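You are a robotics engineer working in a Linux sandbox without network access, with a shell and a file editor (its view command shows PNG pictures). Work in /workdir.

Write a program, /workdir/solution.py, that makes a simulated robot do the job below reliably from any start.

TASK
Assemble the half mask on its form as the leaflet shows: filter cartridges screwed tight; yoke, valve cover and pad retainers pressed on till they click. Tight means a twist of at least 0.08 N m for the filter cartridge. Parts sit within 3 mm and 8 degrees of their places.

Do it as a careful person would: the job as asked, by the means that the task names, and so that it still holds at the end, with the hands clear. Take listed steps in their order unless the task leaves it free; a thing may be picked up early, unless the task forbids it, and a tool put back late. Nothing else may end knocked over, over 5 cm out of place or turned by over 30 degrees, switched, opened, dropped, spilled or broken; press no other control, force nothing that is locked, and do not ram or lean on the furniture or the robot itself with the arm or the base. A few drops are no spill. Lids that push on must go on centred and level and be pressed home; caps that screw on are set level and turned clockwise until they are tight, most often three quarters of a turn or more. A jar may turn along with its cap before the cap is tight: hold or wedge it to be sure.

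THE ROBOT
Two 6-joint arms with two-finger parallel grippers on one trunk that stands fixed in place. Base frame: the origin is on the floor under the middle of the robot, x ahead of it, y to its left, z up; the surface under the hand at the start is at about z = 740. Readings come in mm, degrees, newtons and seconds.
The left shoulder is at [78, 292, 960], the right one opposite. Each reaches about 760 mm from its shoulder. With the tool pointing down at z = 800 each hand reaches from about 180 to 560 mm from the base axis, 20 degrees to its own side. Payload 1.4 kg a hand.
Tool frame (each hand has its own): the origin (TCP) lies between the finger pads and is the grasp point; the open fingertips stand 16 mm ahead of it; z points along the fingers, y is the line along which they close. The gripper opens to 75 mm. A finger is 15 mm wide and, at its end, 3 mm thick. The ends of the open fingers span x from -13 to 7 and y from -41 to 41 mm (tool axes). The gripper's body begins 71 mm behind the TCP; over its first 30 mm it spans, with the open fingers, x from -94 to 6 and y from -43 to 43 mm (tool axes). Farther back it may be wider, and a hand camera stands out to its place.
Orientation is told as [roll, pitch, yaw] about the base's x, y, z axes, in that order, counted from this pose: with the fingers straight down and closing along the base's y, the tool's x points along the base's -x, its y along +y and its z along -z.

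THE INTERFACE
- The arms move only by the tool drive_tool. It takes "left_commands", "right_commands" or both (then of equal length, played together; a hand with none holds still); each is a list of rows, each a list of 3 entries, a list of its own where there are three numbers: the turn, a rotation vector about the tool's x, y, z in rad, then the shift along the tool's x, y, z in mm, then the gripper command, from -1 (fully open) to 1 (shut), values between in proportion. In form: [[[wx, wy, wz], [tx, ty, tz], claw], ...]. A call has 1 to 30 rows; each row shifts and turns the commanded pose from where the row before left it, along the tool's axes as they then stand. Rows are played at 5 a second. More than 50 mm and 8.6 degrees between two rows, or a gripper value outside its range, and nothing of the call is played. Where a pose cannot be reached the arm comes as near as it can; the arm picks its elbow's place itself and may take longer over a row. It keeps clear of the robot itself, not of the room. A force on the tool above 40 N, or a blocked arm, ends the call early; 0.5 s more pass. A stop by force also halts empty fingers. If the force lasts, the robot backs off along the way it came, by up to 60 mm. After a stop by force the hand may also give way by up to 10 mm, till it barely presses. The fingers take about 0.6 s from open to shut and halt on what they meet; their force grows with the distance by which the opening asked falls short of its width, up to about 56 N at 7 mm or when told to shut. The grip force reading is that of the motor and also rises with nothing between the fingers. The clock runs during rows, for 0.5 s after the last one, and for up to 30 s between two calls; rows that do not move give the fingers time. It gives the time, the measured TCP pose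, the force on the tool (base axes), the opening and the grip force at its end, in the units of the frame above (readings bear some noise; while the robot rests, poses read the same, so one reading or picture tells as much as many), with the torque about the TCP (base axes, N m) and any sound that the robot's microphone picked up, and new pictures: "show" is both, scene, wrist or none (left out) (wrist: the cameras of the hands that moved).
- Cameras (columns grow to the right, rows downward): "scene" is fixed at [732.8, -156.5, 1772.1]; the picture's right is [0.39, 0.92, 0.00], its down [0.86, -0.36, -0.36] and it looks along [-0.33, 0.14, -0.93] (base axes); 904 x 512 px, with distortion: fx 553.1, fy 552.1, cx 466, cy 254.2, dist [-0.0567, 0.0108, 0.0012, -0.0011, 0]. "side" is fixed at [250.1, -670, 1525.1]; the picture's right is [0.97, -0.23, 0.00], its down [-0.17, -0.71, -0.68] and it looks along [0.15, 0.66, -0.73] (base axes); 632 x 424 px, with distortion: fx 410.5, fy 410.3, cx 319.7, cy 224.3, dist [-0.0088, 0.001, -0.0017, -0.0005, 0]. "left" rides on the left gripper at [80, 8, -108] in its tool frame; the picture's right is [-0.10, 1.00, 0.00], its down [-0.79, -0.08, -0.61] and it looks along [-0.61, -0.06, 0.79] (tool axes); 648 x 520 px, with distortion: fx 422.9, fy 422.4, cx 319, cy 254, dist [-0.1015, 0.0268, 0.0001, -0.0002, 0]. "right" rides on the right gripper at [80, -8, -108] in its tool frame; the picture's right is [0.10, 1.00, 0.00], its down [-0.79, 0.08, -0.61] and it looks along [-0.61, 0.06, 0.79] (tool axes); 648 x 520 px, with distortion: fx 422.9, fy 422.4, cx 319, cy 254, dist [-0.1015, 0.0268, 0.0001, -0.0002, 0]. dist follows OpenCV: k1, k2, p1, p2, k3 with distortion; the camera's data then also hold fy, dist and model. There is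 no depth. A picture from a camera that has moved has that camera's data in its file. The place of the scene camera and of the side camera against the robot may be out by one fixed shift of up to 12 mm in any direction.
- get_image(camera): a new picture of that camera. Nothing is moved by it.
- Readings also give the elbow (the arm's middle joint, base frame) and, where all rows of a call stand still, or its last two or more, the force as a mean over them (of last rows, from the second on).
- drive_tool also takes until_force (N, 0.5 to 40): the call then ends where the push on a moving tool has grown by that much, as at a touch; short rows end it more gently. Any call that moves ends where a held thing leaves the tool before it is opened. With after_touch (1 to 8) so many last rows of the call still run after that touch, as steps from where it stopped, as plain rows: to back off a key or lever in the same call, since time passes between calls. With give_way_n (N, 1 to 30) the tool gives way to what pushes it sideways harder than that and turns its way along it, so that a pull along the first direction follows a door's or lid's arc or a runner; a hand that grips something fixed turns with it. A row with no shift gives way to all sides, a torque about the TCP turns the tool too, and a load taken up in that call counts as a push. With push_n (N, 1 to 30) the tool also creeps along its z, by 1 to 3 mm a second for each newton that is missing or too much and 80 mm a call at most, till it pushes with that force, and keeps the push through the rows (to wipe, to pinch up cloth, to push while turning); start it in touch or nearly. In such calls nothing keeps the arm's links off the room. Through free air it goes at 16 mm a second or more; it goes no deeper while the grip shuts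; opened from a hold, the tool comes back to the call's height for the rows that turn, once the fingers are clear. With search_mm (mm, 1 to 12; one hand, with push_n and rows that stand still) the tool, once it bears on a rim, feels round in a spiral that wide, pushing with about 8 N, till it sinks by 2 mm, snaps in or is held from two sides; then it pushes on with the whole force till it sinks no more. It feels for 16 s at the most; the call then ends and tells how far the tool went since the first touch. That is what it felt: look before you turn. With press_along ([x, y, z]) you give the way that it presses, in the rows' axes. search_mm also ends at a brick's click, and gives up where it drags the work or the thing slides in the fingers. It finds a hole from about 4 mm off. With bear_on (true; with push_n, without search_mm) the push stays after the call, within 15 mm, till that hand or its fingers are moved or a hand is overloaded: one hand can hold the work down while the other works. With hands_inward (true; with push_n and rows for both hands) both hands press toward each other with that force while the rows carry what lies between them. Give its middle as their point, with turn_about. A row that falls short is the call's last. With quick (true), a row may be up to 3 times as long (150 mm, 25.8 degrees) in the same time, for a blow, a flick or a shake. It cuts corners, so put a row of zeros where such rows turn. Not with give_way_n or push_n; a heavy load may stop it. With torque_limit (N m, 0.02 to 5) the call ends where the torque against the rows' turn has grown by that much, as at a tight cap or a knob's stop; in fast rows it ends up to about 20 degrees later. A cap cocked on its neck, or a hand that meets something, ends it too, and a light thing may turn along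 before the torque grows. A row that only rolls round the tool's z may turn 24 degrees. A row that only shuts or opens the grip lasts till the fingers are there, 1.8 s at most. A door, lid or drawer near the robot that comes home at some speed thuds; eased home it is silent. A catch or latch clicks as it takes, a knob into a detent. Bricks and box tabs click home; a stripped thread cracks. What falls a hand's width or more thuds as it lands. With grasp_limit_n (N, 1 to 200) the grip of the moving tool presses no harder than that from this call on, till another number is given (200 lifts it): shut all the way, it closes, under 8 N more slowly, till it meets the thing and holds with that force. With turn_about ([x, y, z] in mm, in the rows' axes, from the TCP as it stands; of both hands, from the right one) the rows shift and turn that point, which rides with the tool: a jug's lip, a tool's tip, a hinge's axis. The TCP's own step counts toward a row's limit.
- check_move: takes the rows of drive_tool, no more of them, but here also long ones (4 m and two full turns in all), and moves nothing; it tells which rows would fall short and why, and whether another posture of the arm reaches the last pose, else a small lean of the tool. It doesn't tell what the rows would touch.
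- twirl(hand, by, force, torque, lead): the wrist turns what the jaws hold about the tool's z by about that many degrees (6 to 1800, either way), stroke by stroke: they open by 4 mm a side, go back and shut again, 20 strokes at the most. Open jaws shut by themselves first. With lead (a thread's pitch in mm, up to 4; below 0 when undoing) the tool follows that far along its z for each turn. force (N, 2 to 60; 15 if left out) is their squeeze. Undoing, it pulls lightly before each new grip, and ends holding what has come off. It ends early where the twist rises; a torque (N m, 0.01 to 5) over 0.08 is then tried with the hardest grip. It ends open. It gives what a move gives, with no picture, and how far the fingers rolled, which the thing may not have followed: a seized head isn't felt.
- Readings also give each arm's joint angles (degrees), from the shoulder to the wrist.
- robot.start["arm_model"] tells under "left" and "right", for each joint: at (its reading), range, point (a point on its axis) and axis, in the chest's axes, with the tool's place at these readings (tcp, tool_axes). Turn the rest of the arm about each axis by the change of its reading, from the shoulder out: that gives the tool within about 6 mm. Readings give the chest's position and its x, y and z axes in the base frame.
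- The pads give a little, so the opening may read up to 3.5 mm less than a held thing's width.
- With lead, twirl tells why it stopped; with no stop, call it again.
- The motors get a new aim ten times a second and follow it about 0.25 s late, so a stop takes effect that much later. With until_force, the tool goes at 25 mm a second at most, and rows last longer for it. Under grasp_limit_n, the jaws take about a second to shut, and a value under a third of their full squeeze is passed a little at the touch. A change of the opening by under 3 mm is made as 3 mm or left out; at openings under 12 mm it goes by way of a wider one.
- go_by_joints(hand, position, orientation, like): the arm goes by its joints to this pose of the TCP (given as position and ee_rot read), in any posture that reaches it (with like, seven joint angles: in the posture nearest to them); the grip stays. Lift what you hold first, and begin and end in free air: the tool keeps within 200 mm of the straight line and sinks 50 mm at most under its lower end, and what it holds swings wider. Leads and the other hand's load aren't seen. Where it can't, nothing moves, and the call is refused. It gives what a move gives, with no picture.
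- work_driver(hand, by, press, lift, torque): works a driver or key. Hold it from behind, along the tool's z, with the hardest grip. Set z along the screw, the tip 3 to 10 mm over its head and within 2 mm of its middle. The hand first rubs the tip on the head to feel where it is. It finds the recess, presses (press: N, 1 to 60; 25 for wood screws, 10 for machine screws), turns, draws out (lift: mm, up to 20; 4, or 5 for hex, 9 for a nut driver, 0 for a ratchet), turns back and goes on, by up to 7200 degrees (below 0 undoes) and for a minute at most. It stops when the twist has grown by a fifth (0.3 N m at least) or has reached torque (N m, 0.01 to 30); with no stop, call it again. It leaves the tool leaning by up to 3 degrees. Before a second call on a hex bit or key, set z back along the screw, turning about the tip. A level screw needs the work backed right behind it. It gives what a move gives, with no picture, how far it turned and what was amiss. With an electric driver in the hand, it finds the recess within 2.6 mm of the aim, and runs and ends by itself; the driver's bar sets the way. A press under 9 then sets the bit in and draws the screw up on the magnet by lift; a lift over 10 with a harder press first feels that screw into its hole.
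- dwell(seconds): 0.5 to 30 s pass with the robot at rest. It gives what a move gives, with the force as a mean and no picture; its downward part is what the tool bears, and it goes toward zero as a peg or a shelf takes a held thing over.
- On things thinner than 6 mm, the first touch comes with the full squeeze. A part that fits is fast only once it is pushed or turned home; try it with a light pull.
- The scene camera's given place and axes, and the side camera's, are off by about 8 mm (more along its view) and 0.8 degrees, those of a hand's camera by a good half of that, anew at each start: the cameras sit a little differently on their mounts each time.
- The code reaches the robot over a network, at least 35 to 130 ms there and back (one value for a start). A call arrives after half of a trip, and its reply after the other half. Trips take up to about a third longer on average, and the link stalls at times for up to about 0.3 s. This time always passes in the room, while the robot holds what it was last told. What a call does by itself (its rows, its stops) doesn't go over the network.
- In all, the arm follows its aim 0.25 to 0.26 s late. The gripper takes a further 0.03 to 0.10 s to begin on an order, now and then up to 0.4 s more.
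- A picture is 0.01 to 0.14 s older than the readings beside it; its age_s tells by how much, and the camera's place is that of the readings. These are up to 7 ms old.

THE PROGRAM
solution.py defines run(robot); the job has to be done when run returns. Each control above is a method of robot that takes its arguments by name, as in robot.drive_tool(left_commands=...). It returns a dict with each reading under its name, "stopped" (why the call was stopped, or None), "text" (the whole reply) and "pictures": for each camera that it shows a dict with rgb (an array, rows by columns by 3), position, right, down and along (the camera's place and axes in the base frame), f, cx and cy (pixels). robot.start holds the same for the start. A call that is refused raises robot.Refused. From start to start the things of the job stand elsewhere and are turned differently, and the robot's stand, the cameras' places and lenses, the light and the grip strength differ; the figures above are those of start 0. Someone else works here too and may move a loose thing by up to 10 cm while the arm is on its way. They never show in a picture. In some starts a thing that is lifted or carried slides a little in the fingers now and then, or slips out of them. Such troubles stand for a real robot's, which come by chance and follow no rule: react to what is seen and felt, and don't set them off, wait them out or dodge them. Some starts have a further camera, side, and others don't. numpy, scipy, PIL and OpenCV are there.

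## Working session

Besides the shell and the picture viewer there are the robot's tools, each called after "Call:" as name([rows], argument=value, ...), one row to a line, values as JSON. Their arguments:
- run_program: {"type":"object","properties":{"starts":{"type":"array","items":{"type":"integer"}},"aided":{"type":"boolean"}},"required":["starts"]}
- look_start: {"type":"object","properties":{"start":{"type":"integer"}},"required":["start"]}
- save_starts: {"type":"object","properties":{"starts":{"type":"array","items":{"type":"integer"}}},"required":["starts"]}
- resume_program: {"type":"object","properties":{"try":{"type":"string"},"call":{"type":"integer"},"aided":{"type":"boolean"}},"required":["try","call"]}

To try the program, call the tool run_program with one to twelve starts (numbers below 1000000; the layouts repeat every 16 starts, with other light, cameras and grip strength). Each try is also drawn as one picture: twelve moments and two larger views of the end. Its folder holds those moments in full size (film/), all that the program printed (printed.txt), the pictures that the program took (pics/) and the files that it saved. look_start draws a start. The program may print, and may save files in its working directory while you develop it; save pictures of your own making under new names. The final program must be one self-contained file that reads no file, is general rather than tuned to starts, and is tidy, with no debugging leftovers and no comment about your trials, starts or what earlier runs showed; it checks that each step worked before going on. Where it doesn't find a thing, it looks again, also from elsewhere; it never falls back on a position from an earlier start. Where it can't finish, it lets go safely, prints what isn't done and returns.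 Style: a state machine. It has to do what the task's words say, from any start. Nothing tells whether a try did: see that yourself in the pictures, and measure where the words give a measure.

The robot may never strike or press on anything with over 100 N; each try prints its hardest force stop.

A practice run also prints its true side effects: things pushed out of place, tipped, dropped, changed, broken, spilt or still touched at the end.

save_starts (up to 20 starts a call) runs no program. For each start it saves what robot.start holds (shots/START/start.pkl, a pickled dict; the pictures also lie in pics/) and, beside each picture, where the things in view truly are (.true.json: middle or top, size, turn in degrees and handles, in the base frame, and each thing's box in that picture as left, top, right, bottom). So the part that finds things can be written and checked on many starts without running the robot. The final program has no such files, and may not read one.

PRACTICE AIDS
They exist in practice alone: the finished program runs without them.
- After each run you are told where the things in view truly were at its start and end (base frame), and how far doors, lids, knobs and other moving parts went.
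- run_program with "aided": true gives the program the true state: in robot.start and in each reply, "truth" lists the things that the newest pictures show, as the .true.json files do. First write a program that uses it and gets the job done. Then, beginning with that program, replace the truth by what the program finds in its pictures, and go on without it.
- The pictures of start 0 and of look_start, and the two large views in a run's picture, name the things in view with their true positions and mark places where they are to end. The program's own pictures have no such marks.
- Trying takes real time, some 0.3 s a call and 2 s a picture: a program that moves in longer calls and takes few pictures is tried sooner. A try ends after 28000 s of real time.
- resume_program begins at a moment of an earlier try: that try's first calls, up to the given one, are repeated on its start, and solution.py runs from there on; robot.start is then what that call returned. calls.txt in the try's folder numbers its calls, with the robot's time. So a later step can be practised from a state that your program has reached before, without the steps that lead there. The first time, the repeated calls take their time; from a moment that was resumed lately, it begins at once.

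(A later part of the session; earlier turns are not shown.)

```bash
cd /workdir/dev; cat src/s65_search.py src/s55_things.py
```

```text
# ---------------------------------------------------------------- finding things by their colours

# Lack of green, warmth and brightness (logarithms, against the table beside it): means, then spreads.
PAINTS = {
    "table": ((0, 0, -0.1), (0.04, 0.12, 0.45)),
    "white": ((0.095, 0.025, 0.38), (0.045, 0.07, 0.2)),
    "paper": ((0.095, 0.02, 0.15), (0.045, 0.08, 0.45)),
    "pale": ((0.085, 0.035, 0.13), (0.045, 0.07, 0.25)),
    "grey": ((0.115, -0.015, -0.08), (0.045, 0.06, 0.25)),
    "slate": ((0.11, -0.01, -0.55), (0.05, 0.07, 0.28)),
    "black": ((0.1, 0, -1.05), (0.06, 0.08, 0.42)),
    "yellow": ((-0.35, 0.6, -0.27), (0.17, 0.24, 0.4)),
    "orange": ((0.04, 0.62, -0.4), (0.13, 0.24, 0.4)),
    "blue": ((0.11, -0.27, -0.52), (0.07, 0.16, 0.35)),
    "magenta": ((0.75, 0.18, -0.65), (0.18, 0.08, 0.45)),
    "wood": ((0.04, 0.36, -0.05), (0.08, 0.13, 0.35)),
}


def circle(radius, z, count=16, at=(0, 0)):
    angle = np.arange(count) * 2 * np.pi / count
    return np.c_[at[0] + radius * np.cos(angle), at[1] + radius * np.sin(angle), np.full(count, z)]


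def frame(length, width, z):
    corners = np.array([(length, width, z), (-length, width, z), (-length, -width, z), (length, -width, z)], float)
    return np.vstack([np.linspace(a, b, 7, endpoint=False) for a, b in zip(corners, np.roll(corners, -1, 0))])


def strips(rises, offsets):
    return np.array([UPSLOPE * max(s, 0) + X * min(s, 0) + Y * y for s in rises for y in offsets])


def oval(length, width, z):
    return np.c_[egg(length, width)[::4], np.full(24, z)]


# For each kind: patches of points with their paint. The first marks its middle, the last lies round it.
PATCHES = {
    FORM: [("wood", np.vstack([circle(20, 40), oval(52, 42, 20)])), ("slate", np.vstack([frame(88, 78, 10), oval(78, 68, 10)])),
           ("table", frame(104, 94, 0))],
    LEAFLET: [("paper", strips((8, 30, 60, 90), np.linspace(-200, 200, 9))),
              ("table", np.vstack([strips((-8, -20, -32), np.linspace(-200, 200, 7)), strips((0, 12), (-245, -222, 222, 245))]))],
    FACEPIECE: [("grey", np.vstack([circle(8, 55), oval(30, 24, 54), oval(52, 44, 47)])),
                ("slate", np.vstack([circle(5.5, 63, 8, at) for at in PORTS.values()])), ("table", oval(76, 66, 0))],
    YOKE: [("black", np.linspace((-44, 0, 9), (44, 0, 9), 16)), ("table", frame(54, 16, 3))],
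    OUTLET: [("orange", np.vstack([circle(2, 6, 4), circle(6, 2, 8)])), ("table", circle(17, 0))],
    INLET: [("yellow", np.vstack([circle(2, 6, 4), circle(6, 2, 8)])), ("table", circle(17, 0))],
    COVER: [("black", np.vstack([circle(6, 24, 6), circle(15, 22)])), ("table", circle(26, 0))],
    CARTRIDGE: [("slate", np.vstack([circle(6, 32, 6), circle(15, 32)])), ("pale", circle(25.5, 33)), ("table", circle(36, 12))],
    PAD: [("white", np.vstack([circle(7, 10, 6), circle(18, 10)])), ("table", circle(29, 0))],
    RETAINER: [("blue", np.vstack([circle(8, 13, 8), circle(25, 12)])), ("table", circle(37, 0))],
}


class Survey:
    """A picture of the table, with its colours told against the table's own."""

    STEP = 3.0
    GRID = np.stack(np.meshgrid(np.arange(180, 880, STEP), np.arange(-760, 660, STEP), indexing="ij"), -1)

    def __init__(self, picture, table):
        self.picture, self.table, self.back = picture, table, inv(picture.pose)
        red, green, blue = np.moveaxis(np.log(picture.rgb + 4), -1, 0)
        tone = np.dstack([(red + blue) / 2 - green, (red - blue) / 2, (red + green + blue) / 3])
        samples, shown = self.level(tone, 0)
        samples = samples[shown]
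        usual = np.percentile(samples, (30, 50, 50), 0).diagonal() if len(samples) else np.zeros(3)
        for width in (0.05, 0.03, 0.02):
            weights = np.exp(-0.5 * (((samples - usual) / (width, 2 * width, 20 * width)) ** 2).sum(-1))
            usual = (weights @ samples + usual) / (weights.sum() + 1)
        size, local = int(55 * picture.focal[0] / (picture.pose[2, 3] - table)), usual
        for width in (0.035, 0.025):
            bare = np.exp(-0.5 * (((tone - local) / (width, 2 * width, 16 * width)) ** 2).sum(-1)) * (picture.blocked == 0)
            sums = cv2.blur(cv2.blur(np.dstack([bare[..., None] * tone, bare]), (2 * size + 1,) * 2), (size + 1,) * 2)
            local = (sums[..., :3] + 0.02 * usual) / (sums[..., 3:] + 0.02)
        self.paints = {name: np.exp(-0.5 * (((tone - local - mean) / width) ** 2).sum(-1)).astype(np.float32)
                       for name, (mean, width) in PAINTS.items()}
        self.paints["other"] = np.exp(-8 * self.paints["table"])

    def level(self, image, height):
        """An image laid on the grid at a height over the table, and which of its cells show."""
        seen = apply(self.back, np.dstack([self.GRID, np.full(self.GRID.shape[:2], self.table + height)]))
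        return self.picture.sample(self.picture.project(seen), image), self.picture.shows(seen)

    def seeds(self, kind, paint=None, count=10):
        """Places where there is a patch of a paint (else of a kind's main one), of about the kind's size."""
        main, points = PATCHES[kind][0]
        image, shown = self.level(self.paints[paint or main], points[:, 2].mean())
        size = np.sqrt(points[:, :2].var(0).prod() ** 0.5 + 30) / self.STEP
        inner, outer = (cv2.GaussianBlur(image * shown, (0, 0), k * size) for k in (1, 2.2))
        response = inner - outer
        peaks = (response == ndimage.maximum_filter(response, 7)) & (response > 0.04)
        return [np.r_[at, self.table + points[:, 2].mean()] for at in self.GRID[peaks][np.argsort(-response[peaks])[:count]]]

    def scores(self, kind, places, yaw):
        """How well a kind, turned by a yaw, matches at each of the places: from 0 to 1."""
        R, patches, score = rot(Z * yaw * DEG), PATCHES[kind], 1.0
        for paint, points in patches:
            if paint == "table":
                points = points[~kind.shape.hides(points + (0, 0, 0.5), (self.picture.pose[:3, 3] - places.mean(0)) @ R)]
            seen = apply(self.back, places[:, None] + points @ R.T)
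            shown, pixels = self.picture.shows(seen), self.picture.project(seen)
            shares = shown / np.maximum(shown.sum(1, keepdims=True), 0.85 * len(points))
            score = score * (self.picture.sample(pixels, self.paints[paint]) * shares).sum(1)
        spill = (self.picture.sample(pixels, self.paints[patches[0][0]]) * shares).sum(1)
        return score ** (2 / len(patches)) * (1 - spill) ** 3

    def match(self, kind, at):
        """The best score of a kind near a place, and its pose. The leaflet faces the robot."""
        grid = np.stack(np.meshgrid(*[np.linspace(-1, 1, 9)] * 2), -1).reshape(-1, 2)
        reach = {LEAFLET: 170, YOKE: 30}.get(kind, 0.25 * kind.radius + 3)
        yaws = np.arange(-24, 25, 12) if kind is LEAFLET else np.arange(0, max(kind.period, 1), 12)
        for narrowing in (1, 3, 9):
            places = np.c_[at + grid * reach / narrowing, np.full(len(grid), self.table)]
            scores = np.array([self.scores(kind, places, yaw) for yaw in yaws])
            turn, place = np.unravel_index(scores.argmax(), scores.shape)
            at, yaw = places[place, :2], yaws[turn]
            yaws = yaw + np.unique(np.arange(-2, 3) * 4 / narrowing * bool(kind.period))
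            if scores.max() < 0.05:
                break
        return scores.max(), upright((*at, self.table), yaw)

    def find(self, kinds):
        matches = [Sighting(*self.match(kind, at[:2]), kind, self.picture) for kind in kinds for at in self.seeds(kind)]
        return [sighting for sighting in matches if sighting.score > 0.2]

    def extent(self):
        """How far the bare table is seen to go to each side."""
        bare, shown = self.level(self.paints["table"], 0)
        y = self.GRID[0, ndimage.binary_opening((bare > 0.8) & shown, np.ones((20, 4))).any(0), 1]
        return {hand: (side * y).max(initial=0) for hand, side in SIDE.items()}

    def openness(self):
        """How far (mm) the table is seen to be bare round each cell of the grid."""
        bare, shown = self.level(self.paints["table"], 0)
        return (ndimage.distance_transform_edt((cv2.blur(bare, (3, 3)) > 0.15) & shown) * self.STEP).astype(np.float32)

    def clutter(self, things):
        """Lumps for whatever else lies on the table near these things."""
        bare, shown = self.level(self.paints["table"], 0)
        taken = cv2.blur(((bare < 0.05) & shown).astype(np.float32), (5, 5))[::5, ::5] > 0.6
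        cells = self.GRID[::5, ::5][taken]
        points = np.c_[cells, np.full(len(cells), -1e3), np.zeros(len(cells))]
        gaps = [(clearances(points, t.kind.lumps_at(t.place)), 15 + 0.7 * t.kind.height) for t in things]
        keep = np.all([gap > own for gap, own in gaps], 0) & np.any([gap < 170 for gap, _ in gaps], 0)
        return [(x, y, 0, 0, 0, 12, self.table + 28) for x, y in cells[keep]]


Sighting = collections.namedtuple("Sighting", "score place kind picture")


def covers(kind, T, point):
    """Whether a point lies well within the footprint of a thing at T."""
    return clearances(np.array([(*point[:2], -1e3, 0)]), kind.lumps_at(T))[0] < 10 - 0.1 * kind.radius


def distinct(sightings):
    """The sightings that no surer one contradicts, the surest first."""
    kept = []
    for new in sorted(sightings, key=lambda sighting: -sighting.score):
        if not any(covers(a.kind, a.place, b.place[:3, 3]) for old in kept for a, b in ((old, new), (new, old))):
            kept.append(new)
    return kept


# ---------------------------------------------------------------- things, grips and obstacles

def raised(T, height):
    return moved(T, Z * height)


def leaning(azimuth, tilt):
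    """Tool axes that point `tilt` degrees off the vertical toward `azimuth` and close level."""
    return rot(Z * azimuth * DEG) @ rot(-Y * tilt * DEG) @ DOWN


class Kind:
    """A sort of part. `holds` are (x, y, width, azimuths, cost); the fingertips go `level` mm over its foot."""

    TILTS = np.r_[np.arange(-25, 45, 3.0), np.arange(46.5, 52, 1.5), np.arange(52, 61.0)]
    AROUND = np.arange(-180, 180, 5.0)

    def __init__(self, name, shape, radius, height, width=0.0, level=0.0, ledge=0.0, squeeze=20.0, period=0.0, softness=0.0, weight=0.0, holds=None, lumps=None):
        self.name, self.shape, self.radius, self.height, self.ledge = name, shape, radius, height, ledge
        self.level, self.squeeze, self.period, self.softness, self.weight = level, squeeze, period, softness, weight
        self.lumps, self.middle = np.array(lumps or [(0, 0, 0, 0, radius, height)], float), Z * height / 2
        self.grips, self.tilts, self.widths, self.costs = map(np.array, zip(*[
            (self.grip(x, y, azimuth, tilt, span), tilt, span, cost(azimuth) + 0.4 * max(tilt - 45, 0))
            for x, y, span, azimuths, cost in holds or [(0, 0, width, self.AROUND, lambda azimuth: 0)]
            for azimuth in azimuths for tilt in self.TILTS]))

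    def grip(self, x, y, azimuth, tilt, width=0.0):
        """The tool's pose in the part's frame, with the fingers' lowest corner just short of (x, y).
        The flattest grips, which serve to reach far, take the part higher up and nearer to the robot."""
        R, stretch = leaning(azimuth, tilt), np.clip((tilt - 45) / 8, 0, 1)
        corner = TIP if tilt >= 0 else TIP - 13.4 * X
        short = np.clip((45 - tilt) / 10, 0, 5) + 0.06 * width * stretch if tilt >= 0 else -4.0
        level = self.level + stretch * max(0.72 * self.height - 2.5 - self.level, 0)
        return pose((x, y, level) - R @ corner - short * rot(Z * azimuth * DEG)[:, 0], R)

    def tumbles(self, middle):
        """Poses in which this part may have come to lie about a point. Only the round ones are thought to overturn."""
        for lean in (0, 20) if self.period else np.linspace(0, 180, 9):
            for azimuth in np.linspace(0, 2 * np.pi, max(1, round(14 * np.sin(lean * DEG))), endpoint=False):
                for yaw in np.arange(0, max(self.period, 1), 20):
                    R = rot(rot(Z * azimuth)[:, 0] * lean * DEG) @ rot(Z * yaw * DEG)
                    yield pose(middle - R @ self.middle, R)

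    def lumps_at(self, T):
        """Rounded boxes that stand for this part at a pose: x, y, yaw, half length, half width, radius, top."""
        middles = apply(T, np.c_[self.lumps[:, :2], self.lumps[:, 5]])
        return np.c_[middles[:, :2], np.full(len(middles), yaw_of(T)), self.lumps[:, 2:5], middles[:, 2]]


def port_hold(x, y):
    """Fingers on a port bear the facepiece best where they close along the line to its middle."""
    return x, y, 30.7, Kind.AROUND, lambda azimuth: 10 * abs(np.cos(np.arctan2(y, x) - azimuth * DEG)) ** 2


FORM = Kind("form", form_shape(), 128, 46, period=360, lumps=[(0, 0, *PLATE[:2], 0, 10), (-8, 0, 0, 0, 54, 46), (20, 0, 0, 0, 42, 46)])
LEAFLET = Kind("leaflet", leaflet_shape(), 220, 260, period=360, lumps=[(12 * k + 80, 0, 80, 212, 0, 21.7 * (k + 1)) for k in range(12)])
FACEPIECE = Kind("facepiece", facepiece_shape(), 67, 67, level=63, ledge=7, squeeze=45, period=360, weight=0.7,
                 holds=[port_hold(*at) for at in PORTS.values()],
                 lumps=[(-8, 0, 0, 0, 60, 42), (20, 0, 0, 0, 47, 42), (-8, 0, 0, 0, 50, 56), (18, 0, 0, 0, 40, 56), (*LUG, 3.3, 7.7, 0, 62)]
                 + [(*at, 0, 0, radius, top) for at in PORTS.values() for radius, top in ((19, 58.6), (15.4, 67))])
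YOKE = Kind("yoke", yoke_shape(), 47, 12, level=3.5, squeeze=35, period=180, lumps=[(0, 0, 46, 10, 0, 12)],
            holds=[(x * end, 0, width, (90 + 90 * end,), lambda azimuth, cost=cost: cost)
                   for end in (-1, 1) for x, width, cost in ((0, 14.7, 0), (24, 11.5, 4), (41, 19.8, 9))])
OUTLET = Kind("outlet valve", valve_shape("orange"), 10.5, 16, width=9, level=8, squeeze=20, softness=0.25)
INLET = Kind("inlet valve", valve_shape("yellow"), 10.5, 16, width=9, level=8, squeeze=20, softness=0.25)
COVER = Kind("valve cover", can_shape(18.9, 24.85, 0.1, "dark", (15.34,)), 19, 25, width=38, level=11, squeeze=25)
CARTRIDGE = Kind("cartridge", cartridge_shape(), 29, 36, width=57.5, level=20, squeeze=25, weight=0.5)
PAD = Kind("dust pad", can_shape(22, 9.8, 0.4, "any"), 22, 10, width=44, level=6.3, squeeze=8, softness=0.35)
RETAINER = Kind("retainer", can_shape(29.5, 13.4, 0.2, "blue", (26.25, 13.7, 12.0)), 29.5, 13.5, width=59, level=4, squeeze=20)


class Thing:
    """One part: where it stands, and whether it is missing, loose, held, fixed, or stray (lying anyhow, after a fall)."""

    def __init__(self, kind, room):
        self.kind, self.room, self.slot, self.state, self.lean = kind, room, room.add(), "missing", np.eye(4)
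        self.bad_grips = []

    def stands(self, T, doubt, lift=0.3, state="loose"):
        self.room.put(self.slot, T if self.kind.period else pose(T[:3, 3]), (doubt, doubt, lift, 0.8 * doubt * bool(self.kind.period)))
        self.state, self.lean = state, inv(self.room.place(self.slot)) @ T if state == "stray" else np.eye(4)

    def loosen(self, doubt, lift=0.0):
        self.room.loosen(self.slot, (doubt, doubt, lift, 0.8 * doubt * bool(self.kind.period)))

    @property
    def place(self):
        return self.room.place(self.slot) @ self.lean

    @property
    def standing(self):
        return self.state in ("loose", "fixed")


def hand_points(hand, width):
    """Spheres (x, y, z, radius) on the hand's outside, in the tool frame."""
    points = []
    for side in (-1, 1):
        c = finger_corners(width, side)
        for a, b, n in ((4, 8, 10), (3, 2, 4), (2, 1, 4), (4, 5, 3), (5, 6, 8)):
            points += [(*p, 0) for p in np.linspace(c[a], c[b], n)]
        points += [(x, side * y, z, 3) for x in (4, -44, -91) for y, z in ((max(width / 2 + 22, 40), -65), (45, -98))]
    points += [(x, y, -68, 3) for x in (4, -91) for y in (-20, 0, 20)]
    points += [(-44, 0, z, radius) for z, radius in ((-125, 38), (-166, 38), (-225, 55))]
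    points += [(x, 8 * SIDE[hand], -110, radius) for x, radius in ((20, 8), (40, 8), (60, 8), (82, 12))]
    return np.array(points, float)


def arm_balls(hand, q, width):
    """Spheres that cover a whole arm, in the base frame."""
    T, axes, joints = chain(hand, q)
    links = [(*p, 62) for a, b in zip(joints[1:4], joints[2:5]) for p in np.linspace(a, b, 8)]
    motors = [(*joints[2], 100), (*joints[4], 90), (*joints[4] + 60 * SIDE[hand] * axes[4], 80)]
    return np.vstack([links, motors, carried(T, hand_points(hand, width)) + (0, 0, 0, 30)])


def clearances(points, lumps):
    """Distance from spheres (any leading shape, by 4) to the nearest of the lumps."""
    x, y, yaw, length, breadth, radius, top = lumps.T.astype(np.float32)
    points = points.astype(np.float32)
    dx, dy, cos, sin = points[..., :1] - x, points[..., 1:2] - y, np.cos(yaw * DEG), np.sin(yaw * DEG)
    aside = np.hypot(np.maximum(np.abs(dx * cos + dy * sin) - length, 0), np.maximum(np.abs(dy * cos - dx * sin) - breadth, 0)) - radius
    above = points[..., 2:3] - top
    distance = np.where((aside > 0) & (above > 0), np.hypot(aside, above), np.maximum(aside, above))
    return distance.min(-1) - points[..., 3]


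def carried(poses, points):
    """Spheres given in the tool frame, at each of the tool's poses."""
    centres = points[:, :3] @ np.swapaxes(poses[..., :3, :3], -1, -2) + poses[..., None, :3, 3]
    return np.concatenate([centres, np.broadcast_to(points[:, 3:], centres.shape[:-1] + (1,))], -1)
```

```bash
cd /workdir/dev; cat src/s80_plan.py; cat y4.py st.py dbg.py cfg.py
```

```text
# ---------------------------------------------------------------- choosing grips and ways

class Seat:
    """Where a part belongs, in the frame of the thing that takes it (mm).

    `mouth` and `rest` are heights over the seat: where the two first meet, and where the part lies before it is made fast.
    A press-on part is pushed with the fingertips `span` apart."""

    def __init__(self, kind, base, at, mouth, rest=0.0, yaw=0.0, within=0.7, span=None, screwed=False, leans=(0,)):
        self.kind, self.base, self.local, self.mouth, self.rest = kind, base, upright(at, yaw), mouth, rest
        self.within, self.span, self.screwed, self.leans = within, span, screwed, leans
        self.part, self.hold, self.pressed, self.done, self.troubles = None, None, False, False, 0

    @property
    def place(self):
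        return self.base.part.place @ self.local


Carry = collections.namedtuple("Carry", "score arm grip width spot", defaults=(-99.0, None, None, 0.0, None))


def opening(width):
    return min(75.0, width + 23)


def lean_cost(lean):
    """A yoke that is let go at over 16 degrees tends to stay wedged on its lug."""
    return 0.4 * np.abs(lean) + 2 * np.maximum(np.abs(lean) - 16, 0)


def grip_comforts(bench, arm, thing, place, without=(), leans=(0,)):
    """The comfort of each of a thing's grips with it at `place`, or rolled about its own x by one of the `leans`.
    Poses near those in which it could not be taken count less."""
    kind, scores = thing.kind, np.full(len(thing.kind.grips), -99.0)
    for width, lean in itertools.product(np.unique(kind.widths), leans):
        some = kind.widths == width
        poses = place @ pose(turn=rot(X * lean * DEG)) @ kind.grips[some]
        scores[some] = np.maximum(scores[some], bench.comfort(arm, poses, opening(width), [thing, *without]) - lean_cost(lean))
    for T in thing.bad_grips:
        steps = inv(T) @ place @ kind.grips
        alike = (np.linalg.norm(steps[:, :3, 3], axis=1) < 25) & (np.einsum("kii->k", steps[:, :3, :3]) > 1 + 2 * np.cos(18 * DEG))
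        scores[alike & (scores > 0)] *= 0.6
    return scores


def arrivals(kind, comforts):
    """For each grip, the best comfort at a goal over the turns that make no difference to the part; `comforts` is given the turn."""
    if kind.period:
        return np.max([comforts(upright((0, 0, 0), turn)) for turn in np.arange(0, 360, kind.period)], 0)
    return np.tile(comforts(np.eye(4)).reshape(len(Kind.AROUND), -1).max(0), len(Kind.AROUND))


def best_carry(kind, takes, gives, steepness):
    """The best arm and grip from each arm's comforts at both ends. Tilts that give a poor view of a seat cost by `steepness`."""
    best, beyond = Carry(), kind.tilts - np.clip(kind.tilts, 0, 30)
    for arm in takes:
        take, give = takes[arm], gives[arm]
        score = np.minimum(take, give) + 0.25 * (take + give) - kind.costs - 0.12 * np.abs(kind.tilts - 12) - steepness * beyond ** 2
        score[np.minimum(take, give) < 0] = -99
        best = max(best, Carry(score.max(), arm, kind.grips[score.argmax()], kind.widths[score.argmax()]), key=lambda carry: carry.score)
    return best


def free_spots(bench, thing, near):
    """Places on the bare table with room for a thing, the handiest first."""
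    x, y = np.mgrid[280:481:25, -330:331:30].reshape(2, -1)
    gaps = clearances(np.c_[x, y, np.full(len(x), -1e3), np.full(len(x), thing.kind.radius)], bench.lumps([thing]))
    bare = ndimage.map_coordinates(bench.openness, (np.c_[x, y] - Survey.GRID[0, 0]).T / Survey.STEP, order=1) - thing.kind.radius
    handy = np.minimum(gaps, 55) - 100 * (bare < 5) - 0.12 * np.abs(x - 380) - 0.08 * np.hypot(x - near[0], y - near[1]) - 0.1 * np.maximum(np.abs(y) - 120, 0)
    spots = []
    for k in np.argsort(-handy):
        if gaps[k] > 14 and all(np.hypot(x[k] - a, y[k] - b) > 70 for a, b, _ in spots):
            spots.append((x[k], y[k], bench.room.table))
    return spots


def plan_carry(bench, thing, seat):
    """The carry that brings a thing to its seat, or else to a spot on the table from which it will go there well."""
    kind, arms = thing.kind, bench.arms.values()
    takes = {arm: grip_comforts(bench, arm, thing, thing.place) for arm in arms}
    gives = {arm: arrivals(kind, lambda turn: grip_comforts(bench, arm, thing, seat.place @ turn, [seat.base.part], seat.leans)) for arm in arms}
    best, ideal = best_carry(kind, takes, gives, 0.04), best_carry(kind, gives, gives, 0.04).score
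    if max(take.max() for take in takes.values()) < 0:
        return best
    for at, yaw in itertools.product(free_spots(bench, thing, seat.place[:2, 3])[:5], np.arange(0, max(kind.period, 1), 30)):
        if best.score > min(12, ideal - 5.5):
            break
        spot = upright(at, yaw_of(seat.place) + wrap(yaw * 7 % max(kind.period, 1)))
        there = {arm: grip_comforts(bench, arm, thing, spot) for arm in arms}
        onward = best_carry(kind, there, gives, 0.04)
        first = best_carry(kind, takes, {arm: arrivals(kind, lambda turn: there[arm] if np.allclose(turn, np.eye(4)) else
                                                       grip_comforts(bench, arm, thing, spot @ turn)) for arm in arms}, 0.0)
        score = min(first.score + 6, onward.score - 5)
        if score > best.score:
            best = first._replace(score=score, spot=spot)
    return best


def plan_clearing(bench, thing):
    """The carry that brings a thing to any handy spot on the table."""
    kind, arms, best = thing.kind, bench.arms.values(), Carry()
    takes = {arm: grip_comforts(bench, arm, thing, thing.place) for arm in arms}
    for spot in map(upright, free_spots(bench, thing, thing.place[:2, 3])[:3]):
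        gives = {arm: arrivals(kind, lambda turn: grip_comforts(bench, arm, thing, spot @ turn)) for arm in arms}
        best = max(best, best_carry(kind, takes, gives, 0.0)._replace(spot=spot), key=lambda carry: carry.score)
    return best


def plan_rescue(bench, thing):
    """The carry for a stray part: the fingers close across its axis, and come as nearly from its top as they can."""
    kind, place, best = thing.kind, thing.place, Carry()
    deeper = 0.15 * kind.widths[0] * np.sin(min(lean_of(place), 90) * DEG)
    for arm, short in itertools.product(bench.arms.values(), (0, 0.14, 0.28)):
        level = upright(apply(place, kind.middle) - kind.middle + Z * (short * kind.height - deeper), yaw_of(place) * bool(kind.period))
        grips, comforts = inv(place) @ level @ kind.grips, grip_comforts(bench, arm, thing, level)
        askew, tilts = np.abs(grips[:, 2, 1]), np.arctan2(-grips[:, 2, 0], -grips[:, 2, 2]) / DEG
        score = np.minimum(comforts, 12) - 40 * (askew + short) - 0.4 * np.maximum(np.abs(tilts - 10) - 30, 0) - 0.05 * np.abs(kind.tilts - 12) - kind.costs
        score[(comforts < 0) | (askew > 0.6)] = -99
        best = max(best, Carry(score.max(), arm, grips[score.argmax()], kind.widths[score.argmax()]), key=lambda carry: carry.score)
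    return best


def plan_stance(bench, arm, goal, without, leans=(0,), any_turn=False, about=X):
    """How the held part is best turned and rolled as it comes down on a goal, given how it lies in the hand; None if it cannot."""
    kind = arm.load.kind
    turns = np.arange(0, 360, 5 if any_turn or not kind.period else kind.period)
    stances = np.array([upright((0, 0, 0), turn) @ pose(turn=rot(about * lean * DEG)) for lean in leans for turn in turns])
    comforts = bench.comfort(arm, goal @ stances @ inv(arm.in_hand), arm.width + 10, without)
    scores = comforts - np.repeat(lean_cost(leans), len(turns))
    return stances[scores.argmax()] if comforts.max() > 0 else None


def plan_rest(bench, arm, spot):
    """The pose in which the held part is let go at a spot: on the table, else just over it, else as upright as the hand can hold it."""
    about, rim = arm.in_hand[1, :3], np.vstack([data[:, 0] for data, *_ in arm.load.kind.shape.edges])
    options = [(height, 0, any_turn) for height in (0, 3, 6, 10) for any_turn in (False, True)]
    options += [(2 - min((rim @ rot(about * lean * DEG)[2]).min(), 0), lean, True) for size in range(8, 140, 8) for lean in (-size, size)]
    for height, lean, any_turn in options:
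        stance = plan_stance(bench, arm, raised(spot, height), [], (lean,), any_turn, about)
        if stance is not None:
            return raised(spot, height) @ stance
    return None


def plan_spot(bench, arm):
    """A spot on the table where the held part can be set down, as upright as may be."""
    rests = {at: plan_rest(bench, arm, upright(at)) for at in free_spots(bench, arm.load, arm.tool[:2, 3])}
    leans = {at: lean_of(rest) + 2 * rank for rank, (at, rest) in enumerate(rests.items()) if rest is not None}
    if not leans:
        raise Trouble(f"there is no room for the {arm.load.kind.name}")
    return upright(min(leans, key=leans.get))


def plan_drag(bench, thing):
    """The arm, the tool's pose with the shut fingertips just behind a thing, and the shift by which they draw it to a handier place.
    The yoke is drawn by its nearer end, which also swings it round. A thing that lies on the mask is pushed off it."""
    kind, middle, options = thing.kind, apply(thing.place, thing.kind.middle), []
    middle[2] = middle[2] - 4 if middle[2] > bench.room.table + 45 else bench.room.table
    lumps, shares = bench.lumps([thing]), np.linspace(0, 1, 8)[:, None]
    lumps = lumps[lumps[:, 6] > middle[2]]
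    for arm, angle, length in itertools.product(bench.arms.values(), np.arange(0, 360, 20), (45, 75)):
        way = rot(Z * angle * DEG)[:, 0]
        gaps = clearances(np.c_[(middle + shares * length * way)[:, :2], np.full(8, -1e3), np.full(8, kind.radius)], lumps)
        if gaps.min() > min(gaps[0] - 2, 5):
            options.append((0.3 * min(gaps[-1], 30) - 0.15 * abs(np.hypot(*(middle + length * way - waist(arm.hand))[:2]) - 400), arm, way, length))
    leans = np.array(list(itertools.product((-20, 0, 20), range(5, 66, 3), range(-60, 61, 30))))
    for _, arm, way, length in sorted(options, key=lambda option: -option[0])[:14]:
        out, lengthwise = middle - waist(arm.hand), thing.place[:3, 0]
        anchor, half = (middle - 25 * np.copysign(1, lengthwise @ out) * lengthwise, 10) if kind is YOKE else (middle, kind.radius)
        axes = [leaning(bearing_of(out) + turn, tilt) @ rot(Z * roll * DEG) for turn, tilt, roll in leans]
        for behind in np.arange(7, 45, 6):
            poses = np.array([pose(anchor - (half + behind) * way + 4 * Z - R @ TIP, R) for R in axes])
            scores = bench.comfort(arm, poses, 0, rise=20) - np.abs(leans) @ (0.1, 0.15, 0.1)
            T, shift = poses[scores.argmax()], (behind + length) * way
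            if scores.max() > -90 and bench.comfort(arm, np.array([moved(T, step) for step in shares * shift]), 0, [thing], rise=20).min() > 0:
                return arm, T, shift
    raise Trouble(f"the {kind.name} is out of reach")


def plan_push(bench, point, span, without, facing=None):
    """The arm and the tool's axes for pushing down on a point, as upright as can be; if given, near the azimuth `facing`."""
    best = (-np.inf, None, None)
    for arm in bench.arms.values():
        bearing = bearing_of(point - waist(arm.hand))
        azimuths = bearing + np.arange(-40, 41, 5)
        for tilt in np.arange(4, 50, 2):
            poses = np.array([pose(point - R @ TIP, R) for R in (leaning(azimuth, tilt) for azimuth in azimuths)])
            scores = np.minimum(bench.comfort(arm, poses, span, without, rise=20), 11) - 0.8 * tilt - 0.08 * np.abs(azimuths - bearing)
            if facing is not None:
                scores -= 0.6 * np.maximum(np.abs(wrap(azimuths - facing)) - 12, 0)
            best = max(best, (scores.max(), arm, poses[scores.argmax(), :3, :3]), key=lambda option: option[0])
    if best[0] < -90:
        raise Trouble("no hand can push there")
    return best[1:]


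def plan_strokes(bench, thing):
    """The arm, the tilt and the arc of azimuths (first, last) over which a cartridge is turned at one grip."""
    azimuths, best = np.arange(-120, 120, 3.0), (0, None)
    for arm, tilt in itertools.product(bench.arms.values(), np.arange(10, 46, 5)):
        poses = np.array([pose(thing.place[:3, 3]) @ thing.kind.grip(0, 0, azimuth, tilt) for azimuth in azimuths])
        arcs, count = ndimage.label(bench.comfort(arm, poses, 68, [thing], rise=10) > 7)
        for arc in (azimuths[arcs == k + 1] for k in range(count)):
            half = min(np.ptp(arc), 96) / 2
            best = max(best, (2 * half - 0.6 * tilt, arm, tilt, arc.mean() + half, arc.mean() - half), key=lambda option: option[0])
    if best[1] is None:
        raise Trouble("no hand can turn it")
    return best[1:]
from st import *
import re,json
def hunts(run):
    L=open('/workdir/runs/%s/log.txt'%run).read().split('\n')
    return [int(m.group(1)) for l in L if (m:=re.match(r'== c(\d+) .*HUNT',l))]
for run,want in (('058_start133','370,51'),('058_start130','490,-357'),('058_start129','558,98'),('057_start120','532,237'),('057_start122','521,24'),('057_start124','582,-21'),('057_start123','563,-172'),('058_start128','?')):
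    hs=hunts(run); 
    fs=sorted(glob.glob('/workdir/runs/%s/pics/*_scene.png'%run),key=lambda p:int(os.path.basename(p).split('_')[0])); ns=[int(os.path.basename(p).split('_')[0]) for p in fs]
    pairs=[f for f,n,m in zip(fs[1:],ns[1:],ns) if n-m==1]
    k=-1 if run in ('057_start124','057_start123') else 0
    if not hs or not pairs: print(run,'none',hs,ns); continue
    job=load(run,hs[k]); b=job.bench; f=pairs[k]
    data=json.load(open(f[:-4]+'.json')); data['rgb']=cv2.imread(f)[:,:,::-1]
    th=b.all(job.seat.kind,'missing')[0]; last=np.minimum(th.place[:3,3],(np.inf,np.inf,b.room.table+50))
    print(run,th.kind.name,'want',want,'last',last.round(),[c.round() for c in b.clues(th.kind,b.scene({'pictures':{'scene':data}}),last)])
# offline state loader: from st import *; job = load('043_start7', 74)
import glob,pickle,os,sys
os.makedirs('/tmp/st',exist_ok=True); _cwd=os.getcwd(); os.chdir('/tmp/st')
exec(''.join(open(f).read() for f in sorted(glob.glob('/workdir/dev/src/s*.py'))+['/workdir/dev/dbg.py']))
os.chdir(_cwd)
class R:
    start=None; Refused=RuntimeError
def load(run,n):
    r=R(); job=DBG['job']=restore(r,'/workdir/runs/%s/state_%d.pkl'%(run,n)); return job


# ---- debugging hooks (development only)
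import pickle, time, io, traceback, os
np.set_printoptions(suppress=True, precision=2, linewidth=220)
DBG = dict(n=0, view=None, im=None, log=open('log.txt', 'w'), t0=time.time(), calls=0, t=0, truth=None, raw=None, step=0)
RESUME, STOP_AFTER = None, None
def log(*a):
    print(*a, file=DBG['log']); DBG['log'].flush()
def _flush():
    if DBG['im'] is not None: cv2.imwrite('v%03d.jpg' % (DBG['n'] - 1), DBG['im'][::-1, ::-1, ::-1], [1, 80])
    DBG['im'] = None
_view = Arm.view
def view_(self):
    _flush(); v = _view(self); raw = DBG['raw']
    v.n = DBG['n']; DBG['n'] += 1; DBG['view'] = v
    DBG['im'] = cv2.resize((255 * (v.rgb / 255).clip(0, 1) ** .7).astype(np.uint8), None, fx=2, fy=2, interpolation=cv2.INTER_CUBIC)
    data = dict(raw['pictures'][self.hand]); rgb = data.pop('rgb')
    pickle.dump(dict(data=data, call=DBG['calls'], eye=self.eye, mount=self.mount, width=self.width, hand=self.hand, truth=raw.get('truth'), in_hand=self.in_hand, load=self.load and self.load.kind.name, tool=self.seen_tool(), gripped=self.gripped, room=(self.room.state.copy(), self.room.cover.astype(np.float32)),
                     things=[(t.kind.name, t.state) for t in DBG['job'].bench.things]), open('v%03d.pkl' % v.n, 'wb'))
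    return v
Arm.view = view_
_fit = Fit.__init__
def fit_(self, picture, shape, *a, **k):
    _fit(self, picture, shape, *a, **k); DBG['fit'] = self
Fit.__init__ = fit_
def draw(f):
    if f.count and DBG['im'] is not None:
        for q, h in zip(f.outline.pixels, f.hits):
            cv2.circle(DBG['im'], tuple(np.rint((q * 2 + .5) * 4).astype(int)), 4, (0, 255, 0) if h > .5 else (255, 0, 0), -1, cv2.LINE_AA, 2)
def fs(r=None): f = r or DBG['fit']; draw(f); return 's %.2f n %d sur %.1f' % (f.score, f.count, getattr(f, 'surprise', 0))
_see = Bench.see
def see_(self, arm, view, thing, *a, **k):
    r = _see(self, arm, view, thing, *a, **k)
    log('    v%03d see' % view.n, thing.kind.name, 'OK' if r else 'FAIL', fs(), 'at', thing.place[:3, 3].round(1), '%.1f' % yaw_of(thing.place), 'drift', (arm.seen_tool()[:3, 3] - arm.tool[:3, 3]).round(1)); return r
Bench.see = see_
_sl = Bench.see_load
def sl_(self, arm, view, *a, **k):
    old = arm.in_hand.copy(); r = _sl(self, arm, view, *a, **k)
    log('    v%03d load' % view.n, arm.load.kind.name, 'OK' if r else 'FAIL', fs(r), 'moved', (arm.in_hand[:3, 3] - old[:3, 3]).round(1), (rotvec(arm.in_hand @ inv(old)) / DEG).round(1), 'w %.1f' % arm.width); return r
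Bench.see_load = sl_
_jump = Arm.jump
def jump_(self, T):
    try: _jump(self, T)
    finally:
        d = (self.seen_tool() - T)[:3, 3]; DBG.setdefault('jumps', open('jumps.txt', 'w') if 'jumps' not in DBG else None)
        print(DBG['calls'], self.hand, self.settled, *T[:3, 3].round(1), *d.round(2), *self.bias[3:].round(2), *self.q.round(2), self.load.kind.weight if self.load else -1, file=DBG['jumps'], flush=True)
        if np.abs(d).max() > 6: log('      jump miss', d.round(1), 'F', self.reading('force'))
Arm.jump = jump_
_settle = Arm.settle
def settle_(self, T, point=TIP, *a, **k):
    n = self.settled; r = _settle(self, T, point, *a, **k); log('      settle', self.settled - n, (apply(self.seen_tool(), point) - apply(T, point)).round(1)); return r
Arm.settle = settle_
def _moved(name):
    f = getattr(Arm, name)
    def g(self, *a, **k):
        T = self.read; r = f(self, *a, **k); d = (self.read - T)[:3, 3]
        if np.abs(d).max() > .7: log('      ' + name, np.round(a, 1), 'moved', d.round(1))
        return r
    setattr(Arm, name, g)
_moved('grip'); _moved('relax')
_work = Arm.work
def work_(self, steps, *a, **k):
    r = _work(self, steps, *a, **k); log('      work', len(steps), np.round(steps[-1][1], 1), 'F', self.reading('force'), 'T', self.reading('wrist_torque'), 'az %.0f' % yaw_of(self.tool @ pose(turn=DOWN)), r); return r
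Arm.work = work_
_sight = Job.sight
def sight_(self, **k):
    E = _sight(self, **k); log('   sight', E[:3, 3], (rotvec(E) / DEG).round(1)); return E
Job.sight = sight_
_measure = Job.measure
def measure_(self, seat, *a):
    E = _measure(self, seat, *a); log('   measure', seat.kind.name, None if E is None else E[:3, 3]); return E
Job.measure = measure_
_fa = Bench.fit_anyhow
def fa_(self, arm, view, thing, middle):
    r = _fa(self, arm, view, thing, middle); log('    v%03d anyhow' % view.n, middle.round(), '-> %.2f' % r[0], apply(r[1], thing.kind.middle).round(), 'lean %.0f' % lean_of(r[1]), '|', short(DBG['truth'])); return r
Bench.fit_anyhow = fa_
def short(T=None, near=None):
    T = T or DBG['truth'] or []
    return ' '.join('%s:%d,%d,%d/%d/%d' % (''.join(w[:3] for w in t['name'].split()), *t['centre'], t['yaw'], t['tilt']) for t in T if t['centre'][2] > 768 or t['tilt'] > 3)
class Counting:
    def __init__(self, robot): self.r = robot; self.start = robot.start; self.Refused = robot.Refused
    def __getattr__(self, name):
        f = getattr(self.r, name)
        def g(**k):
            try: r = f(**k)
            except self.Refused as e: log('  REFUSED', name, e); raise
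            DBG['calls'] += 1; DBG['raw'] = r; DBG['t'] = r.get('t', DBG['t'])
            if r.get('pictures'): DBG['truth'] = r.get('truth')
            if r.get('stopped'): log('  t=%.0f c%d STOPPED' % (DBG['t'], DBG['calls']), r['stopped'])
            extra = {k: v for k, v in r.items() if k not in ('pictures', 'text', 'truth', 't', 'stopped', 'stops so far', 'taken') and not k.startswith(('left_', 'right_', 'chest', 'left joints', 'right joints'))}
            if extra and (r.get('stopped') or list(extra) != DBG.get('extra') or 'heard' in extra): log('  t=%.0f c%d reply' % (DBG['t'], DBG['calls']), extra)
            DBG['extra'] = list(extra)
            return r
        return g
def _ids(robot):
    ids = {'robot': robot}
    for n, v in globals().items():
        if isinstance(v, Kind) or isinstance(v, type) and n in ('Job', 'Bench', 'Arm', 'Map', 'Thing', 'Seat', 'Carry', 'State'): ids[n] = v
    ids.update({'State.' + s.name: s for s in State}); return ids
def save(job):
    names = {id(v): n for n, v in _ids(job.robot).items()}
    class P(pickle.Pickler):
        def persistent_id(self, o): return 'none' if isinstance(o, Shape) else names.get(id(o))
    job.bench.arms['left'].readings.pop('pictures', None); job.bench.arms['left'].readings.pop('truth', None)
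    P(open('state_%d.pkl' % DBG['calls'], 'wb')).dump((job, DBG['calls'], DBG['t']))
def restore(robot, path):
    ids = dict(_ids(robot), none=None)
    class U(pickle.Unpickler):
        def persistent_load(self, n): return ids[n]
    job, DBG['calls'], DBG['t'] = U(open(path, 'rb')).load()
    robot.start = dict(pickle.load(open('/workdir/shots/0/start.pkl', 'rb'))); fresh = Job(robot)
    for o, f in [(job, fresh), (job.bench, fresh.bench), *zip(job.seats, fresh.seats), *zip(job.bench.arms.values(), fresh.bench.arms.values()), *zip(job.bench.things, fresh.bench.things)]:
        for k, v in vars(f).items():
            if k not in vars(o) or isinstance(o, Seat) and k in ('local', 'mouth', 'rest', 'within', 'span', 'leans'): setattr(o, k, v)
    for a in job.bench.arms.values():
        if a.load: a.shapes = [a.load.kind.shape.squashed(a.in_hand[1, :3], share) for share in np.arange(1, 0.999 - a.load.kind.softness, -0.025)]
    return job
_print = print
def run(robot):
    global print
    def print(*a, **k):
        _print(*a, **k)
        if not k: log('!!', *a)
    robot = Counting(robot)
    job = DBG['job'] = restore(robot, RESUME) if RESUME else Job(robot)
    if RESUME and job.state is State.FETCH: job.state = State.CHOOSE
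    while job.state is not State.END:
        save(job); seat = job.seat
        log('== c%d t%.0f wall %.0f cpu %.0f' % (DBG['calls'], DBG['t'], time.time() - DBG['t0'], time.process_time()), job.state.name, seat and seat.kind.name, job.arm and job.arm.hand, '|', short())
        state = job.state
        try: job.step()
        except Exception: log(traceback.format_exc()); _flush(); raise
        _flush()
        if state is State.CHOOSE and job.state is State.FETCH:
            c, k = job.carry, job.thing.kind; log('  plan', k.name, job.thing.place[:2, 3], '%.1f' % c.score, c.arm.hand, 'tilt %.0f' % (np.arctan2(-c.grip[2, 0], -c.grip[2, 2]) / DEG), 'w', c.width, job.thing.state, '%.0f' % lean_of(job.thing.place), 'spot', None if c.spot is None else c.spot[:2, 3])
        if state is State.SURVEY: log('  things', ' | '.join('%s %s %d,%d' % (t.kind.name[:6], t.state[:3], *t.place[:2, 3]) for t in job.bench.things), 'clutter', len(job.bench.clutter or []))
        if state is State.CALIBRATE: log('  offsets', job.bench.room.state[:19], [a.eye[:3, 3] for a in job.bench.arms.values()])
        if STOP_AFTER and STOP_AFTER(job): break
    log('== end c%d t%.0f wall %.0f' % (DBG['calls'], DBG['t'], time.time() - DBG['t0']), 'done', sum(s.done for s in job.seats), 'troubles', [s.troubles for s in job.seats])
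STOP_AFTER = lambda job: job.seat and job.seat.troubles > 8
```

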